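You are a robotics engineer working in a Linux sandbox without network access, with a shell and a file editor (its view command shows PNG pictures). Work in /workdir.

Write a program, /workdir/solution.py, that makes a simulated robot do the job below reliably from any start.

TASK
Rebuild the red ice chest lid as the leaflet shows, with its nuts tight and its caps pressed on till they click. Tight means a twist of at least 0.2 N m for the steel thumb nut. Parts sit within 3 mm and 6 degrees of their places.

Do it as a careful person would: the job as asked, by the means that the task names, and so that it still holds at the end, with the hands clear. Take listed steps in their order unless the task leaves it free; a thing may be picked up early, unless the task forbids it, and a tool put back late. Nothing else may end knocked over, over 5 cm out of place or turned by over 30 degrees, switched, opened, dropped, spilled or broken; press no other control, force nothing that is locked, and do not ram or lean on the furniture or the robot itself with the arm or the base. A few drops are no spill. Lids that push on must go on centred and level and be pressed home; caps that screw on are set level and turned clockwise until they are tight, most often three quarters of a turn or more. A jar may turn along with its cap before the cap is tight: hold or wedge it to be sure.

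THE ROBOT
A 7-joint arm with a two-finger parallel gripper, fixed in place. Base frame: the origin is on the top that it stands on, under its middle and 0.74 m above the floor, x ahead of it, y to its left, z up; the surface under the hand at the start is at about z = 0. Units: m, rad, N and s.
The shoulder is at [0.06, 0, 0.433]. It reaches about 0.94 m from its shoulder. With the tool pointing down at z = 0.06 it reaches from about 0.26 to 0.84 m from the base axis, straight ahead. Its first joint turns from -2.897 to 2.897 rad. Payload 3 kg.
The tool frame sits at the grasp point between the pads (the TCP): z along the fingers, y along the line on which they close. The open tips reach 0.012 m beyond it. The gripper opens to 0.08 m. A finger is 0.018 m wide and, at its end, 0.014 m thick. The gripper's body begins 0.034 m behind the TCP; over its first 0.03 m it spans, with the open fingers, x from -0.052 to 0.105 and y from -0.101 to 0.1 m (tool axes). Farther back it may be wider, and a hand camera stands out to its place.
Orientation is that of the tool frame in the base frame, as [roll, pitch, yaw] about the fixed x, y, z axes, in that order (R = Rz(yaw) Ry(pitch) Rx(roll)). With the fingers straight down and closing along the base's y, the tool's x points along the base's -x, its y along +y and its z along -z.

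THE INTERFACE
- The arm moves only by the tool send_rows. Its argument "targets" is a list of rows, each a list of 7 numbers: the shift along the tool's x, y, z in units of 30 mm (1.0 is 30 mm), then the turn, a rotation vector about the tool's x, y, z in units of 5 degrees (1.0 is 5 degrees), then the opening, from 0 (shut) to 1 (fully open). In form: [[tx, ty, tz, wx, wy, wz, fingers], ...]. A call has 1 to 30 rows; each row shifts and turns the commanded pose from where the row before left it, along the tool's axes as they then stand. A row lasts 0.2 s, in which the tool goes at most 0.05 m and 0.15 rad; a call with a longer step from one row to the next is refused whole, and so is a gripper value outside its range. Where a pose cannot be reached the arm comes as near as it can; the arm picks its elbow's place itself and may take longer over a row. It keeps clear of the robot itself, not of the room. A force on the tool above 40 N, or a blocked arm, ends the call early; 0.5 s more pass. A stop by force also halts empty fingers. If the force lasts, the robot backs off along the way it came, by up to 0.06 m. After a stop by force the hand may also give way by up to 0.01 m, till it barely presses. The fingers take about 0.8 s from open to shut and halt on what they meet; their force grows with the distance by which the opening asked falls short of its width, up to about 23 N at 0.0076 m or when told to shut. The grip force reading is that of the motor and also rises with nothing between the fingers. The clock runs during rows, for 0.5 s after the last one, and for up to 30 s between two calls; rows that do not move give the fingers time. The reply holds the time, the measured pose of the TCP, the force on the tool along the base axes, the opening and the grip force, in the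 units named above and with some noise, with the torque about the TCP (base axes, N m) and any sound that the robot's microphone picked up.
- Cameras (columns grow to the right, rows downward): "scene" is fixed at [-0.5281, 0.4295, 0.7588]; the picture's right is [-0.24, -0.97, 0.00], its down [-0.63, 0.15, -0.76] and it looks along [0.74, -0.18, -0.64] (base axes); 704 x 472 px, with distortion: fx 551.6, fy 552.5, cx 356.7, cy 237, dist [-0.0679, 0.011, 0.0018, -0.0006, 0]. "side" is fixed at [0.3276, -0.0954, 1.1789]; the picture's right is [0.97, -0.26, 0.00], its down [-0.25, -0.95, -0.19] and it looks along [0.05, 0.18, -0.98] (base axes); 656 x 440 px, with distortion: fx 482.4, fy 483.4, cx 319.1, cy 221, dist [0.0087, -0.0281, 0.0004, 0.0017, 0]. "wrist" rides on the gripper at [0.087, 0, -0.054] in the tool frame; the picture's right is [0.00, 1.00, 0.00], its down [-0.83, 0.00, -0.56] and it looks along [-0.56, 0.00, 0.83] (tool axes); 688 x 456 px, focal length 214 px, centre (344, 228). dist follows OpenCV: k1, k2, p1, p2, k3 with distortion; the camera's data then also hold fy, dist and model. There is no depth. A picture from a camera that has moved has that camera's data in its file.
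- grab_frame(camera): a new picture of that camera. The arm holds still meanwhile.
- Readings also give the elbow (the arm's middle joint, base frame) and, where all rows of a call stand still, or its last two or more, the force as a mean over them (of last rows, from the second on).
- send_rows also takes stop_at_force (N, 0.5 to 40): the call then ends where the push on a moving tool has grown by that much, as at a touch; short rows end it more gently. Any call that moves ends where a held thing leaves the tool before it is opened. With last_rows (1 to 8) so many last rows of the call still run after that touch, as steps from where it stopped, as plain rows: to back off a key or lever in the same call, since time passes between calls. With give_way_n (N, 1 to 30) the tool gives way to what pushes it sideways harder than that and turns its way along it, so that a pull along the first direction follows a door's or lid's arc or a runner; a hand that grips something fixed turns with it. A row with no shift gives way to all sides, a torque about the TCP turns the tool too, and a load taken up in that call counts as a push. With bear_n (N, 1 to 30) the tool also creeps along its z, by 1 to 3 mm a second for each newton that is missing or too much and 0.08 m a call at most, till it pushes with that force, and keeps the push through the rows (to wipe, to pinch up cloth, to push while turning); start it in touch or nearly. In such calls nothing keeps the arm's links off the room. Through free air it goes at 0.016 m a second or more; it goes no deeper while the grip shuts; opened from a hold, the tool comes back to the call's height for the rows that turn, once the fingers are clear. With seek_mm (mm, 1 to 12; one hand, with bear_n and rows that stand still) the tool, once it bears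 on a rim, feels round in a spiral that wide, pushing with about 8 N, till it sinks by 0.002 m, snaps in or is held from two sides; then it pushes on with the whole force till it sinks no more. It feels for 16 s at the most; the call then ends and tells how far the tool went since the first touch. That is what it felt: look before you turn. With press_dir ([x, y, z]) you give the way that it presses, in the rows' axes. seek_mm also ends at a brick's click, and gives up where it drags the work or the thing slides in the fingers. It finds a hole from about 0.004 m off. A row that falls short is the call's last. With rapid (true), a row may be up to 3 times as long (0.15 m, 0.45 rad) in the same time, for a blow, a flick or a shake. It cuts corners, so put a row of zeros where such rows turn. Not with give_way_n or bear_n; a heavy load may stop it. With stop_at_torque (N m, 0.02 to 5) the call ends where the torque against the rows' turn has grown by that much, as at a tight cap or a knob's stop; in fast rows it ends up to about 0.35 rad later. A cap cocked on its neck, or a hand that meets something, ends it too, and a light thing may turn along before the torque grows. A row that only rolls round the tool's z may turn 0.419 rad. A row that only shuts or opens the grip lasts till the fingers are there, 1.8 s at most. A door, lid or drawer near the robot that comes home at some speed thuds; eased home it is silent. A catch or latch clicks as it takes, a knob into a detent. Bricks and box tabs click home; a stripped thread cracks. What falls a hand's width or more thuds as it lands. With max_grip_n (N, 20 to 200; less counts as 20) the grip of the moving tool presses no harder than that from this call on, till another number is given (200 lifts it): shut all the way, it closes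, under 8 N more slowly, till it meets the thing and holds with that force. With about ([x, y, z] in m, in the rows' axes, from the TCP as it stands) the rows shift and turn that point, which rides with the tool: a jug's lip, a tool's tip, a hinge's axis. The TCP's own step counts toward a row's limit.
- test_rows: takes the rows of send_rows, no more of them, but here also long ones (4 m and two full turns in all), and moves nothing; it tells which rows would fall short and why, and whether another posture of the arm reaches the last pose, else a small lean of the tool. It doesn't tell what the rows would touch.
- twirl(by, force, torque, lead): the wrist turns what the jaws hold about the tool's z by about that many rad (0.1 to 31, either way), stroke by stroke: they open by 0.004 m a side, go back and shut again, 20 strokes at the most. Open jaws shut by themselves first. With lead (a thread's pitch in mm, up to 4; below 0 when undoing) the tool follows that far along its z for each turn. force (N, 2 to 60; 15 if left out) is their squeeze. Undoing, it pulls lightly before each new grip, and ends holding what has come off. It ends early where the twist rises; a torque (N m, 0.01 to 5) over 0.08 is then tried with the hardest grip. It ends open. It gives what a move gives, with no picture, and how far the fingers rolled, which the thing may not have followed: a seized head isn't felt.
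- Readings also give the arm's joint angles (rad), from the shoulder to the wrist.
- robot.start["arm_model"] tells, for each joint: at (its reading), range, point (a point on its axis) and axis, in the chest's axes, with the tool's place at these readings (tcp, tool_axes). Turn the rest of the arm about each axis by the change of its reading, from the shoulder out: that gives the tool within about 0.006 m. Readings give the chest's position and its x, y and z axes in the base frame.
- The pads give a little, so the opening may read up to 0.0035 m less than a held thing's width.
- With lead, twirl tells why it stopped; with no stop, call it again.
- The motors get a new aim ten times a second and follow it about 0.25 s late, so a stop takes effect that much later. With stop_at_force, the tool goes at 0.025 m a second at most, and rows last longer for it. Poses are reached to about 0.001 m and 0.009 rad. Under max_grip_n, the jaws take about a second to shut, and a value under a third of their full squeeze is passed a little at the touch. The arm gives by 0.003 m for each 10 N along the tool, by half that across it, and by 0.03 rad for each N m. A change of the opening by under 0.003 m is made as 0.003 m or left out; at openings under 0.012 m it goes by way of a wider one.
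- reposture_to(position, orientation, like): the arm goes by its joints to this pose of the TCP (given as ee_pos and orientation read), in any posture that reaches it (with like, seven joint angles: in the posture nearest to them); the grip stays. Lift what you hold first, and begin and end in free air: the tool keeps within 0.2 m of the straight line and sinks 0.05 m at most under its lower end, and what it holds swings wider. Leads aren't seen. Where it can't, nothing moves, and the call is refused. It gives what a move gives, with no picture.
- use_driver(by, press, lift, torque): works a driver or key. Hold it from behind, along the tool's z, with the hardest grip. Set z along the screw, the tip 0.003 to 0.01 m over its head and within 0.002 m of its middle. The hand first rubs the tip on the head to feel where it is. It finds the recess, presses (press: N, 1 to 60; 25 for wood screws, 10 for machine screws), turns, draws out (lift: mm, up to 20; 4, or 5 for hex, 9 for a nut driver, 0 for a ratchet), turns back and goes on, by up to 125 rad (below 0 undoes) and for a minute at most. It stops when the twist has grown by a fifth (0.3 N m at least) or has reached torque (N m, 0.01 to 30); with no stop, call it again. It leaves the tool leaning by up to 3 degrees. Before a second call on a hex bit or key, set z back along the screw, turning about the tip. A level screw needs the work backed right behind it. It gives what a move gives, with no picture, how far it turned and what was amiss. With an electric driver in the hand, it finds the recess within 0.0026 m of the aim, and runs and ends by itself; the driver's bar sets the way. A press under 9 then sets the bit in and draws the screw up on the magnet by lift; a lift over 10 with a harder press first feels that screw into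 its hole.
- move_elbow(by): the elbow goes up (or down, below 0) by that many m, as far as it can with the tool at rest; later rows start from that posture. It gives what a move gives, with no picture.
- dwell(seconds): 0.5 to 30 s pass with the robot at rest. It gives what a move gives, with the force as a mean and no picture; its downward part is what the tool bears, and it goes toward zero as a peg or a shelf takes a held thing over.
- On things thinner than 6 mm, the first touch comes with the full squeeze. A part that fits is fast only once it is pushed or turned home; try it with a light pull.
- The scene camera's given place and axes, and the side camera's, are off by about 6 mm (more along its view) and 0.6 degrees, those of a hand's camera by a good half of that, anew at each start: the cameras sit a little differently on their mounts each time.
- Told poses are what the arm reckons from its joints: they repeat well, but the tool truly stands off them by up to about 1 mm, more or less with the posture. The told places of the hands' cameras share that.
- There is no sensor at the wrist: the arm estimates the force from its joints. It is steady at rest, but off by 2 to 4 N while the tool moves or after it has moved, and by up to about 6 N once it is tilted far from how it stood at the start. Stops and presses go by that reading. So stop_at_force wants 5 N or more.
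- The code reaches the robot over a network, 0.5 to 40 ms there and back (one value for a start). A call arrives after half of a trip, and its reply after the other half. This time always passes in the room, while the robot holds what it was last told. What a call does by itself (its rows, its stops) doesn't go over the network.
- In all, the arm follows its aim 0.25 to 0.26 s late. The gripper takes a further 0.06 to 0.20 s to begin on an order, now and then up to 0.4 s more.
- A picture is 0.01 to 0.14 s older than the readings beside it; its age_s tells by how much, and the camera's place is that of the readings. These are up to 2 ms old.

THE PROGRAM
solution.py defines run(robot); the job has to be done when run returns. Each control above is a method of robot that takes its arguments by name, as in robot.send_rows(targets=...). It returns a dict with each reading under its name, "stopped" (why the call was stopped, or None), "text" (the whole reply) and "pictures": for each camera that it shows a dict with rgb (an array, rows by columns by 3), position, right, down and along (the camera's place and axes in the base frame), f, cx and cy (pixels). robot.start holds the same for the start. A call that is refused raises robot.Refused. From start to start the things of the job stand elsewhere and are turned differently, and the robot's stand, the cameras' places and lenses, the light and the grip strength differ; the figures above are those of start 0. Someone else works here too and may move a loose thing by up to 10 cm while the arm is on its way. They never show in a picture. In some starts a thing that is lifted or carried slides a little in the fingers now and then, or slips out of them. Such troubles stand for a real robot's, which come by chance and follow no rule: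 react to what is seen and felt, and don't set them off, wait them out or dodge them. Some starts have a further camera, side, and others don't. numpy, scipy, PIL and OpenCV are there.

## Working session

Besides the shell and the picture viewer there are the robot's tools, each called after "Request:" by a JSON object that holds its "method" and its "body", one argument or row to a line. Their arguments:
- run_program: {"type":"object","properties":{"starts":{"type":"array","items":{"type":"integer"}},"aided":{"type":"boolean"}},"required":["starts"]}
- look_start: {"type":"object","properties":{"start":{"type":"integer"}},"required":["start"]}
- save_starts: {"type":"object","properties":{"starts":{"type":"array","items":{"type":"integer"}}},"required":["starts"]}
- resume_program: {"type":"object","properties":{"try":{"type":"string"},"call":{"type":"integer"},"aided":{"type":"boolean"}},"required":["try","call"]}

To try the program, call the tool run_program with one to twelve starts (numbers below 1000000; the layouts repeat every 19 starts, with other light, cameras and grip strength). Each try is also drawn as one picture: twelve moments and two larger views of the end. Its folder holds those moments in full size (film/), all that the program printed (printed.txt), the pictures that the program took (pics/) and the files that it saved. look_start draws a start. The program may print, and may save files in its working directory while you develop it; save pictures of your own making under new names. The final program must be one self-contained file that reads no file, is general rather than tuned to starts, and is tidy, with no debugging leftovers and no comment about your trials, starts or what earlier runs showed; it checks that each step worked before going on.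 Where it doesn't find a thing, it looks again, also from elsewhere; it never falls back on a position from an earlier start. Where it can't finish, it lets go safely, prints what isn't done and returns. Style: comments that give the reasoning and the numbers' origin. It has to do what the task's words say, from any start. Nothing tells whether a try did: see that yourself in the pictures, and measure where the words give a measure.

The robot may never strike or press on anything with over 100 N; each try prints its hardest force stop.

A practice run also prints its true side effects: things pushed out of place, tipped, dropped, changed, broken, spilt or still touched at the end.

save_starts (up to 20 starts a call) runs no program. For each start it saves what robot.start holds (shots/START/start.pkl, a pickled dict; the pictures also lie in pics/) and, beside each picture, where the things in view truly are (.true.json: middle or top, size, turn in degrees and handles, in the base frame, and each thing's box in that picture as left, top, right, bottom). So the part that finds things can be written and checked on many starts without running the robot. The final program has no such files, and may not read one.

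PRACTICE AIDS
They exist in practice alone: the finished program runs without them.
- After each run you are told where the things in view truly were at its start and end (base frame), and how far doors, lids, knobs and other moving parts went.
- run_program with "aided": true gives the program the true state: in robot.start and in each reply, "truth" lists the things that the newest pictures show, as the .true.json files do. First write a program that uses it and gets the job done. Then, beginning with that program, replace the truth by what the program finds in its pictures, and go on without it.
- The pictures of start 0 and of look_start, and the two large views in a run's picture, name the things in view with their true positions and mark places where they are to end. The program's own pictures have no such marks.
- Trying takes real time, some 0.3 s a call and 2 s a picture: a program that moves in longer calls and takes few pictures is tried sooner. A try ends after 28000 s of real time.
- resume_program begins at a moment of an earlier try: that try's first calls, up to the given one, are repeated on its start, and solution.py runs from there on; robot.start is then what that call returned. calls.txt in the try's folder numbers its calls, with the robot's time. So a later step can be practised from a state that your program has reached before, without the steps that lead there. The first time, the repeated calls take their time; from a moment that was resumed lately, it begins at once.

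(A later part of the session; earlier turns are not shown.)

```bash
cd /workdir; wc -l dev/src/*; cat dev/src/00_head* dev/src/10_geometry* dev/src/20_robot*
```

```text
    35 dev/src/00_head.py
   110 dev/src/10_geometry.py
   380 dev/src/20_robot.py
   209 dev/src/30_shapes.py
   260 dev/src/40_vision.py
    81 dev/src/45_finding.py
   363 dev/src/50_bench.py
   426 dev/src/60_hands.py
   476 dev/src/70_job.py
    31 dev/src/80_run.py
  2371 total
"""Rebuild the ice chest lid in the order of its leaflet."""
from dataclasses import dataclass
from functools import cache, cached_property
from itertools import product

import cv2
import numpy as np
from scipy.ndimage import binary_erosion, binary_fill_holes, gaussian_filter1d
from scipy.optimize import least_squares
from scipy.spatial.transform import Rotation

MM = 0.001
DEG = np.pi / 180


class Trouble(Exception):
    """A step did not work; whoever asked for it may try in another way."""


class Missing(Trouble):
    """A part is not at the place (a pose) where it was thought to be, or its place is not known."""

    def __init__(self, message, place=None):
        super().__init__(message)
        self.place = place


def note(*words):  #DEV
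    pass  #DEV


def say(*words):
    print(*words)


# ---------------------------------------------------------------------------
# Geometry. Poses are 4 x 4 matrices, in the base frame unless named otherwise.
# ---------------------------------------------------------------------------

def shift(x=0.0, y=0.0, z=0.0):
    pose = np.eye(4)
    pose[:3, 3] = x, y, z
    return pose


def turn(x=0.0, y=0.0, z=0.0):
    """The turn with this rotation vector."""
    pose = np.eye(4)
    pose[:3, :3] = cv2.Rodrigues(np.array([x, y, z], float))[0]
    return pose


def level(x, y, yaw, z=0.0):
    return shift(x, y, z) @ turn(z=yaw)


def nudge(six):
    """A small change of pose from three shifts and a rotation vector."""
    return shift(*six[:3]) @ turn(*six[3:6])


def inverse(pose):
    return np.linalg.inv(pose)


def carry(pose, points):
    """Points (n x 3) as one pose or a stack of poses places them."""
    return np.asarray(points, float) @ np.swapaxes(pose[..., :3, :3], -1, -2) + pose[..., None, :3, 3]


def heading(pose):
    return np.arctan2(pose[1, 0], pose[0, 0])


def wrap(angle, period=2 * np.pi):
    return (angle + period / 2) % period - period / 2


def apart(a, b):
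    """Distance between two poses as seen from above."""
    return np.linalg.norm(a[:2, 3] - b[:2, 3])


def differ(a, b):
    """How far two poses differ; a turn counts by the way that it makes 0.1 m from its axis."""
    change = inverse(a) @ b
    return np.linalg.norm(change[:3, 3]) + 0.1 * Rotation.from_matrix(change[:3, :3]).magnitude()


def unit(vectors):
    return vectors / (np.linalg.norm(vectors, axis=-1, keepdims=True) + 1e-12)


def lattice(*axes):
    return np.array(list(product(*axes)), float)


class Box:
    """A block from corner `low` to corner `high` in a frame, grown on all sides by `pad`."""

    def __init__(self, low, high, frame=np.eye(4), pad=0.0):
        low, high = np.array(low, float), np.array(high, float)
        self.frame = frame @ shift(*(low + high) / 2)
        self.half, self.pad = (high - low) / 2, pad

    def local(self, points):
        return (points - self.frame[:3, 3]) @ self.frame[:3, :3]

    def corners(self):
        return carry(self.frame, lattice((-1, 1), (-1, 1), (-1, 1)) * (self.half + self.pad))

    def distance(self, points):
        x, y, z = np.moveaxis(np.abs(self.local(points)) - self.half, -1, 0)
        outside = np.sqrt(np.maximum(x, 0) ** 2 + np.maximum(y, 0) ** 2 + np.maximum(z, 0) ** 2)
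        return outside + np.minimum(np.maximum(np.maximum(x, y), z), 0) - self.pad

    def hides(self, eye, points):
        """Whether the block lies between the eye and each point."""
        start = self.local(eye)
        way = self.local(points) - start
        way = np.where(np.abs(way) < 1e-9, 1e-9, way)
        half = self.half + self.pad
        a, b = (-half - start) / way, (half - start) / way
        enter, leave = np.minimum(a, b).max(-1), np.maximum(a, b).min(-1)
        return (enter < leave) & (leave > 0) & (enter < 1)


def clearance(boxes, centres, radii, far=0.025):
    """The least gap, up to `far`, between the boxes and each set of spheres (centres: sets x spheres x 3).

    To save time the spheres are bunched by the dozen, and bunches that lie far off are skipped.
    """
    bunches = np.minimum(np.arange(-(-len(radii) // 12) * 12), len(radii) - 1).reshape(-1, 12)
    centres = centres[..., bunches, :]
    radii, middles = np.broadcast_to(radii[bunches], centres.shape[:-1]), centres.mean(-2)
    spans = (np.linalg.norm(centres - middles[..., None, :], axis=-1) + radii).max(-1)
    gaps = np.full(spans.shape, far)
    if gaps.size:
        heart = middles.reshape(-1, 3).mean(0)
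        extent = (np.linalg.norm(middles - heart, axis=-1) + spans).max()
        for box in [box for box in boxes if box.distance(heart) < extent + far]:
            near = box.distance(middles) - spans < gaps
            gaps[near] = np.minimum(gaps[near], (box.distance(centres[near]) - radii[near]).min(-1))
    return gaps.min(-1)

# ---------------------------------------------------------------------------
# The robot: its shape, its kinematics and its moves.
# ---------------------------------------------------------------------------

DOWN = turn(x=np.pi)   # fingers straight down, the hand camera on the frame's +x side
TIP = 12 * MM          # the fingertips reach this far beyond the TCP
FINGER = 9 * MM        # half a finger's width
WIDE = 80 * MM         # the full opening
AXIS = np.array([0.06, 0.0])  # where the first joint's axis stands

# The robot's own stand, measured in the fixed cameras' pictures: the plate that overhangs the
# table, the foot under it, the arm's base with its column, and the pole on the plate's corner.
PLATE = Box((-0.2, -0.13, 0.073), (0.15, 0.21, 0.1), pad=3 * MM)
STAND = [PLATE,
         Box((0, 0, -0.1), (0, 0, -0.03), pad=0.115),
         Box((-0.04, -0.02, 0.14), (0.05, 0.02, 0.17), pad=0.07),
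         Box((0.06, 0, 0.17), (0.06, 0, 0.44), pad=0.075),
         Box((-0.17, 0.165, 0.1), (-0.17, 0.165, 1.5), pad=0.04)]
TABLE = Box((-2, -2, -1), (2, 2, 0))


def spheres(xs, ys, zs, radius):
    return np.array([(*centre, radius) for centre in product(xs, ys, zs)])


# The hand without its fingers as spheres (x, y, z, radius) in the tool frame: the task's figures,
# refined from side views of the hand, with 2 to 3 mm to spare.
HAND = np.vstack([
    spheres((-0.013, 0.013), np.linspace(-0.094, 0.094, 13), (-0.042,), 0.011),
    spheres((0,), np.linspace(-0.082, 0.082, 9), (-0.06, -0.088), 0.028),
    spheres((-0.044,), (-0.009, 0.009), (-0.048, -0.068), 0.012),     # box on the hand's back
    spheres((0.092,), (0,), (-0.061,), 0.021),                        # camera
    spheres((0.04, 0.06), (0,), (-0.08,), 0.016),                     # its bracket
    spheres((-0.015, 0.015), (-0.068,), (-0.127,), 0.026),            # guiding grip
    spheres((0,), (0,), (-0.13, -0.17, -0.21, -0.25), 0.049)])        # wrist
NOTHING = np.empty((0, 4))
OUT_OF_REACH = "out of reach"


def hand_spheres(opening):
    """The hand with its fingers, which step 13 mm outward between pad and root."""
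    y = opening / 2 + np.array([3, 11]) * MM
    sides = np.r_[y, -y]
    return np.vstack([HAND,
                      spheres((-6 * MM, 6 * MM), sides, (9 * MM, 2 * MM, -5 * MM), 3 * MM),
                      spheres((0,), np.array([-1, 1]) * (opening / 2 + 0.014), (-0.014,), 0.009),
                      spheres((0,), np.array([-1, 1]) * (opening / 2 + 0.019), (-0.027,), 0.011)])


class Kinematics:
    """The arm as robot.start["arm_model"] gives it. All methods take stacks of postures."""

    def __init__(self, start):
        model, chest = start["arm_model"], np.array(start["chest position"])
        self.home = np.array(model["at"])
        self.low, self.high = np.array(model["range"]).T
        self.points = np.array(model["point"]) + chest
        self.axes = unit(np.array(model["axis"]))
        self.tool = shift(*(np.array(model["tcp"]) + chest))
        self.tool[:3, :3] = Rotation.from_matrix(np.array(model["tool_axes"]).T).as_matrix()
        self.cross = [np.cross(np.eye(3), axis) for axis in self.axes]

    def forward(self, q):
        """Tool poses, and a point on each joint's axis with that axis."""
        pose = np.tile(np.eye(4), (len(q), 1, 1))
        points, axes = np.empty((2, len(q), 7, 3))
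        for j, k in enumerate(self.cross):
            axes[:, j] = pose[:, :3, :3] @ self.axes[j]
            points[:, j] = pose[:, :3, :3] @ self.points[j] + pose[:, :3, 3]
            angle = (q[:, j] - self.home[j])[:, None, None]
            pose[:, :3, :3] = pose[:, :3, :3] @ (np.eye(3) + np.sin(angle) * k + (1 - np.cos(angle)) * (k @ k))
            pose[:, :3, 3] = points[:, j] - pose[:, :3, :3] @ self.points[j]
        return pose @ self.tool, points, axes

    def solve(self, goals, q, rounds=40, margin=0.04):
        """Damped least squares from postures q, kept `margin` rad off the joints' ends."""
        low, high = self.low + margin, self.high - margin
        q = np.clip(q, low, high)
        for _ in range(rounds):
            pose, points, axes = self.forward(q)
            twist = Rotation.from_matrix(goals[:, :3, :3] @ pose[:, :3, :3].swapaxes(1, 2)).as_rotvec()
            error = np.hstack([goals[:, :3, 3] - pose[:, :3, 3], 0.3 * twist])
            jacobian = np.concatenate([np.cross(axes, pose[:, None, :3, 3] - points), 0.3 * axes], -1)
            if np.abs(error).max() < 0.05 * MM:
                break
            for _ in range(2):  # the second pass leaves out the joints that push against their ends
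                square = jacobian.swapaxes(1, 2) @ jacobian + 2e-4 * np.eye(6)
                step = (jacobian @ np.linalg.solve(square, error[..., None]))[..., 0]
                stuck = ((q <= low) & (step < 0)) | ((q >= high) & (step > 0))
                jacobian = jacobian * ~stuck[..., None]
            step /= np.maximum(1, np.abs(step).max(1, keepdims=True) / 0.4)
            q = np.clip(q + step, low, high)
        return q, np.abs(error).max(1) < 0.5 * MM

    def seeds(self, goal):
        """Starting postures for a pose: the elbow up, then swung to either side."""
        azimuth = np.arctan2(goal[1, 3] - AXIS[1], goal[0, 3] - AXIS[0])
        roll = wrap(azimuth - np.arctan2(goal[1, 1], goal[0, 1]) + np.pi / 2 + 0.8) - 0.8
        rows = []
        for swing, wrist in ((0, 0), (0.5, -0.9), (-0.5, 0.9), (0.9, -1.6), (-0.9, 1.6), (0, 1.4), (0, -1.4)):
            rows.append([azimuth - swing, 0.6, swing, 2.4, wrist, 0.5, wrap(roll - 0.7 * wrist + 0.8) - 0.8])
        return np.array(rows)

    def links(self, q):
        """Tool poses, and the arm from elbow to wrist as spheres (centres, radii)."""
        pose, points, axes = self.forward(q)
        elbow, wrist, flange = points[:, 3], points[:, 5], points[:, 6]
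        along, bulge = axes[:, 4], axes[:, 5]
        centres = [wrist, (wrist + flange) / 2, wrist + 0.075 * bulge, wrist + 0.07 * bulge - 0.09 * along,
                   wrist + 0.035 * bulge - 0.18 * along, wrist - 0.27 * along, elbow]
        return pose, np.stack(centres, 1), np.array([0.06, 0.05, 0.058, 0.05, 0.055, 0.065, 0.1])


@dataclass(eq=False)
class Way:
    """Tool poses that rows will join, from free air to the work, and the posture at the first."""
    cost: float
    poses: np.ndarray
    posture: np.ndarray
    choice: int = 0   # which of several ends it leads to


class Arm:
    """Plans and makes moves. `obstacles()` gives the boxes that the arm is to keep off."""

    def __init__(self, robot, obstacles):
        self.robot, self.obstacles = robot, obstacles
        self.kinematics = Kinematics(robot.start)
        self.reading = robot.start
        self.aim = self.pose      # the commanded pose, from which the next row starts
        self.fingers = WIDE       # the commanded opening
        self.load = NOTHING       # spheres round what is held, in the tool frame
        self.vain = []            # poses that the arm failed to get to
        self.snaps = 0            # how many the microphone has picked up

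    @property
    def pose(self):
        pose = shift(*self.reading["ee_pos"])
        pose[:3, :3] = Rotation.from_euler("xyz", self.reading["orientation"]).as_matrix()
        return pose

    @property
    def joints(self):
        return np.array(self.reading["joint angles"])

    @property
    def opening(self):
        return self.reading["opening"]

    def told(self, words):
        return words in self.reading["text"]

    @property
    def dropped(self):
        return self.told("left the tool")

    def call(self, control, **arguments):
        try:
            self.reading = getattr(self.robot, control)(**arguments)
        except self.robot.Refused as refusal:
            raise Trouble(f"{control} was refused: {refusal}") from None
        self.snaps += self.told("snap")
        return self.reading["stopped"]

    # -- planning --

    def hand_gap(self, poses, opening, boxes, load=NOTHING, table=True):
        shape = np.vstack([hand_spheres(opening), load])
        return clearance(boxes + STAND + [TABLE] * table, carry(poses, shape[:, :3]), shape[:, 3])

    def gap(self, q, opening, boxes, load=NOTHING):
        """The least gap between the whole arm, in each posture, and everything else."""
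        poses, centres, radii = self.kinematics.links(q)
        return np.minimum(self.hand_gap(poses, opening, boxes, load), clearance(boxes + STAND + [TABLE], centres, radii))

    def postures(self, ways, opening, boxes, load=NOTHING):
        """For each way (poses that rows will join), the best posture at its first pose and its cost.

        The cost is infinite where the arm cannot follow the way clear of the boxes.
        """
        ways = np.array(ways)
        best, cost = np.zeros((len(ways), 7)), np.full(len(ways), np.inf)
        free = np.flatnonzero((self.hand_gap(ways, opening, boxes, load) > 0).all(1))
        if len(free):
            seeds = np.array([self.kinematics.seeds(ways[i, -1]) for i in free])
            owner, q = np.repeat(free, seeds.shape[1]), seeds.reshape(-1, 7)
            # Solve the last pose first, as it is the tightest, and walk back from there.
            room = np.full(len(q), np.inf)
            for k in reversed(range(ways.shape[1])):
                if len(q):
                    last = k == ways.shape[1] - 1
                    new, good = self.kinematics.solve(ways[owner, k], q, 40 if last else 12)
                    good &= last | (np.abs(new - q).max(1) < 1.2)
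                    good[good] = self.gap(new[good], opening, boxes, load) > 0
                    room = np.minimum(room, np.minimum(new - self.kinematics.low, self.kinematics.high - new).min(1))
                    owner, q, room = owner[good], new[good], room[good]
            # An upright elbow and a straight wrist, well off the joints' ends, track rows best.
            # The robot refuses many postures with the elbow far out or the wrist turned over.
            swing, wrist = np.abs(q[:, 2]), np.abs(q[:, 4])
            price = (0.3 * swing + 0.3 * wrist + 4 * np.maximum(0, 0.2 - room) + 0.05 * np.abs(q - self.joints).sum(1)
                     + 3 * np.maximum(0, swing - 0.9) + 2 * ((wrist > 1.7) & (q[:, 5] < -0.12)))
            for i, posture, amount in zip(owner, q, price):
                if amount < cost[i]:
                    best[i], cost[i] = posture, amount
        for pose in self.vain:
            cost[free] += [3 * any(differ(pose, ways[i, k]) < 0.02 for k in (0, -1)) for i in free]
        return best, cost

    def way_in(self, ends, opening, boxes, load, height, prices=0.0):
        """The cheapest way down to one of the tool poses `ends` from `height` above it, or None.

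        It leads straight down if it can; under the stand's plate it comes in from the side.
        """
        ends = np.array(ends)
        costs = self.postures(ends[:, None], opening, boxes)[1] + prices
        usable = [k for k in np.argsort(costs) if np.isfinite(costs[k])]
        for far in (0, 0.04, 0.08, 0.13, 0.2) if usable else ():
            # The side leg's heights clear the table, the cleats, small parts, the foam or the studs.
            moves = [(far * np.cos(angle), far * np.sin(angle), low * MM) for angle in np.arange(0, 360, 30) * DEG
                     for low in (5, 14, 22, 35, 46) if low * MM < height] if far else [(0, 0, height)]
            options = list(product(usable[:3] if far else usable, moves))
            corners = np.array([((x, y, height), (x, y, low), (0, 0, low), (0, 0, 0)) for _, (x, y, low) in options])
            steps = np.linspace(corners[:, :-1], corners[:, 1:], 6, endpoint=False, axis=2).reshape(-1, 18, 3)
            poses = np.repeat(ends[[k for k, _ in options], None], 19, 1)
            poses[:, :18, :3, 3] += steps
            gaps = self.hand_gap(poses[:, 0], opening, boxes, load) - 6 * MM
            for k in (12, 6, 9, 3, 11, 10, 8, 7, 5, 4) if far else ():
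                gaps[gaps > 0] = np.minimum(gaps[gaps > 0], self.hand_gap(poses[gaps > 0, k], opening, boxes, load))
            free = gaps > 0
            free[free] = self.hand_gap(poses[free, 13:], opening, [], load, table=False).min(1, initial=1) > 0
            order = sorted(np.flatnonzero(free), key=lambda i: -gaps[i])[:30]
            if order:
                postures, prizes = self.postures(poses[order][:, (0, 6, 12, 15, 18)], opening, boxes)
                prizes += 4 * far + 100 * np.maximum(0, 4 * MM - gaps[order])
                prizes += np.broadcast_to(prices, len(ends))[[options[i][0] for i in order]]
                best = prizes.argmin()
                if np.isfinite(prizes[best]):
                    corners = (0, 6, 12, 18) if far else (0, 18)
                    return Way(prizes[best], poses[order[best], corners], postures[best], options[order[best]][0])
        return None

    def rolling_room(self, q, opening, boxes):
        """How far the last joint can turn back and forth from a posture, in steps of 10 degrees."""
        room = []
        for way in (-1, 1):
            turned = q + way * np.arange(1, 31)[:, None] * np.eye(7)[6] * 10 * DEG
            free = (turned[:, 6] > self.kinematics.low[6] + 0.05) & (turned[:, 6] < self.kinematics.high[6] - 0.05)
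            free &= self.hand_gap(self.kinematics.forward(turned)[0], opening, boxes) > 0
            room.append(int(np.argmin(np.append(free, False))))
        return room

    def route(self, goal):
        """Postures that lead to the goal posture by straight joint moves in free air."""
        boxes, start = self.obstacles(), self.joints
        ends = np.array([start, goal])
        slack = self.gap(ends, self.opening, boxes, self.load) - 2 * MM

        def free(a, b):
            """Keep 15 mm off, except near an end that is itself closer to something."""
            q = np.linspace(a, b, 3 + int(np.abs(b - a).max() / 0.03))
            poses = self.kinematics.forward(q)[0]
            away = np.abs(q[:, None] - ends).max(-1)
            needed = np.minimum(0.015, (slack + 0.02 * away).min(1))
            sinks = min(poses[0, 2, 3], poses[-1, 2, 3]) - poses[:, 2, 3].min()
            return sinks < 0.04 and all((self.gap(q[k::4], self.opening, boxes, self.load) >= needed[k::4]).all()
                                        for k in (2, 0, 1, 3) if k < len(q))

        if free(start, goal):
            return [goal]
        # Otherwise go by postures above and beside the two ends, the nearest that will do.
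        moves = [(0, 0, up) for up in (0.03, 0.07, 0.12, 0.2, 0.3)]
        moves += [(far * np.cos(angle), far * np.sin(angle), up) for far, up, angle in
                  product((0.08, 0.18), (0.02, 0.07, 0.18), np.arange(0, 360, 60) * DEG)]
        moves.sort(key=lambda move: np.hypot(*move[:2]) + move[2])
        stops = []
        for q, pose in zip(ends, self.kinematics.forward(ends)[0]):
            found, good = self.kinematics.solve(np.array([shift(*move) @ pose for move in moves]),
                                                np.tile(q, (len(moves), 1)), 20)
            good &= self.gap(found, self.opening, boxes, self.load) > 0.015
            stops.append([q] + [stop for stop in found[good] if free(q, stop)])
        pairs = sorted(product(range(len(stops[0])), range(len(stops[1]))), key=sum)[1:]
        for i, j in pairs[:400]:
            if free(stops[0][i], stops[1][j]):
                return [stops[0][i]] * (i > 0) + [stops[1][j]] * (j > 0) + [goal]
        # Last, by an upright posture 0.45 m out and 0.4 m up, where the hand can turn freely.
        for share in (0.5, 0.0, 1.0):
            middle = start + (goal - start) * share
            middle = np.array([middle[0] + middle[2], -0.25, 0, 2.4, 0, 1.0, middle[6] + 0.7 * middle[4]])
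            middle = np.clip(middle, self.kinematics.low + 0.1, self.kinematics.high - 0.1)
            ways = [next((k for k, stop in enumerate(side) if free(stop, middle)), None) for side in stops]
            if None not in ways:
                i, j = ways
                return [stops[0][i]] * (i > 0) + [middle] + [stops[1][j]] * (j > 0) + [goal]
        raise Trouble("no free way for the arm")

    # -- moving --

    def reposture(self, goal, q):
        stopped = self.call("reposture_to", position=goal[:3, 3].tolist(), like=q.tolist(),
                            orientation=Rotation.from_matrix(goal[:3, :3]).as_euler("xyz").tolist())
        self.aim = self.pose if stopped else goal
        return stopped

    def leg(self, goal, q):
        """One straight joint move. Close to its stand the robot refuses these, but still follows rows."""
        try:
            return self.reposture(goal, q)
        except Trouble:
            between = np.linspace(self.joints, q, 2 + int(np.abs(q - self.joints).max() / 0.2))[1:]
            stopped = self.move(*self.kinematics.forward(between)[0][:-1], goal, step=0.04)
            return self.reposture(goal, q) if stopped == OUT_OF_REACH else stopped

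    def travel(self, pose, posture):
        """Go to a pose in free air."""
        try:
            steps, last = [], self.joints
            for stop in self.route(posture):
                # Short legs keep the tool near the straight line, as reposture_to demands.
                legs = 1 + int(np.abs(stop - last)[:4].max() / 1.1)
                steps += list(np.linspace(last, stop, legs + 1)[1:])
                last = stop
            for q, goal in zip(steps, [*self.kinematics.forward(np.array(steps))[0][:-1], pose]):
                if stopped := self.leg(goal, q):
                    raise Trouble(f"the arm was stopped on its way: {stopped}")
        except Trouble:
            if not self.dropped:
                self.vain.append(pose)
            raise

    def row(self, start, goal):
        change = inverse(start) @ goal
        twist = Rotation.from_matrix(change[:3, :3]).as_rotvec()
        return [*(change[:3, 3] / 0.03).tolist(), *(twist / (5 * DEG)).tolist(), self.fingers / WIDE]

    def send(self, poses, **options):
        """Send one row for each pose; gives the reason if the tool did not get to the last."""
        for first in range(0, len(poses), 30):
            some = poses[first:first + 30]
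            stopped = self.call("send_rows", targets=list(map(self.row, [self.aim] + some, some)), **options)
            if self.told("row's line"):   # after a touch, the commanded pose is as far along as the tool got
                way = unit(some[-1][:3, 3] - self.aim[:3, 3])
                self.aim = shift(*way * (way @ (self.pose[:3, 3] - self.aim[:3, 3]))) @ self.aim
            elif stopped or self.told(OUT_OF_REACH):
                self.aim = self.pose
                stopped = stopped or (OUT_OF_REACH if differ(self.pose, some[-1]) > 2 * MM else None)
            else:
                self.aim = some[-1]
            if stopped:
                return stopped
        return None

    def move(self, *goals, step=0.025, **options):
        """Go straight through the poses, `step` m and 0.12 rad a row at most."""
        poses = []
        for start, goal in zip((self.aim,) + goals, goals):
            way = goal[:3, 3] - start[:3, 3]
            twist = Rotation.from_matrix(start[:3, :3].T @ goal[:3, :3]).as_rotvec()
            count = 1 + int(max(np.linalg.norm(way) / step, np.linalg.norm(twist) / 0.12))
            poses += [shift(*way * share) @ start @ turn(*twist * share) for share in np.arange(1, count + 1) / count]
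        return self.send(poses, **options)

    def rolling(self, start, angle):
        """Poses that roll the tool about its z; rows that do nothing else may turn 0.419 rad each."""
        count = 1 + int(abs(angle) / 0.4)
        return [start @ turn(z=angle * k / count) for k in range(1, count + 1)]

    def roll(self, angle, sink=0.0, **options):
        """Go `sink` along the fingers, then roll."""
        start = self.aim @ shift(z=sink)
        return self.send([start] * bool(sink) + self.rolling(start, angle), **options)

    def can_roll(self, angle):
        poses = self.rolling(self.aim, angle)
        rows = list(map(self.row, [self.aim] + poses, poses))
        return "every row is in reach" in self.robot.test_rows(targets=rows)["text"]

    def set_fingers(self, opening, **options):
        self.fingers = float(np.clip(opening, 0, WIDE))
        self.call("send_rows", targets=[[0] * 6 + [self.fingers / WIDE]], **options)
```

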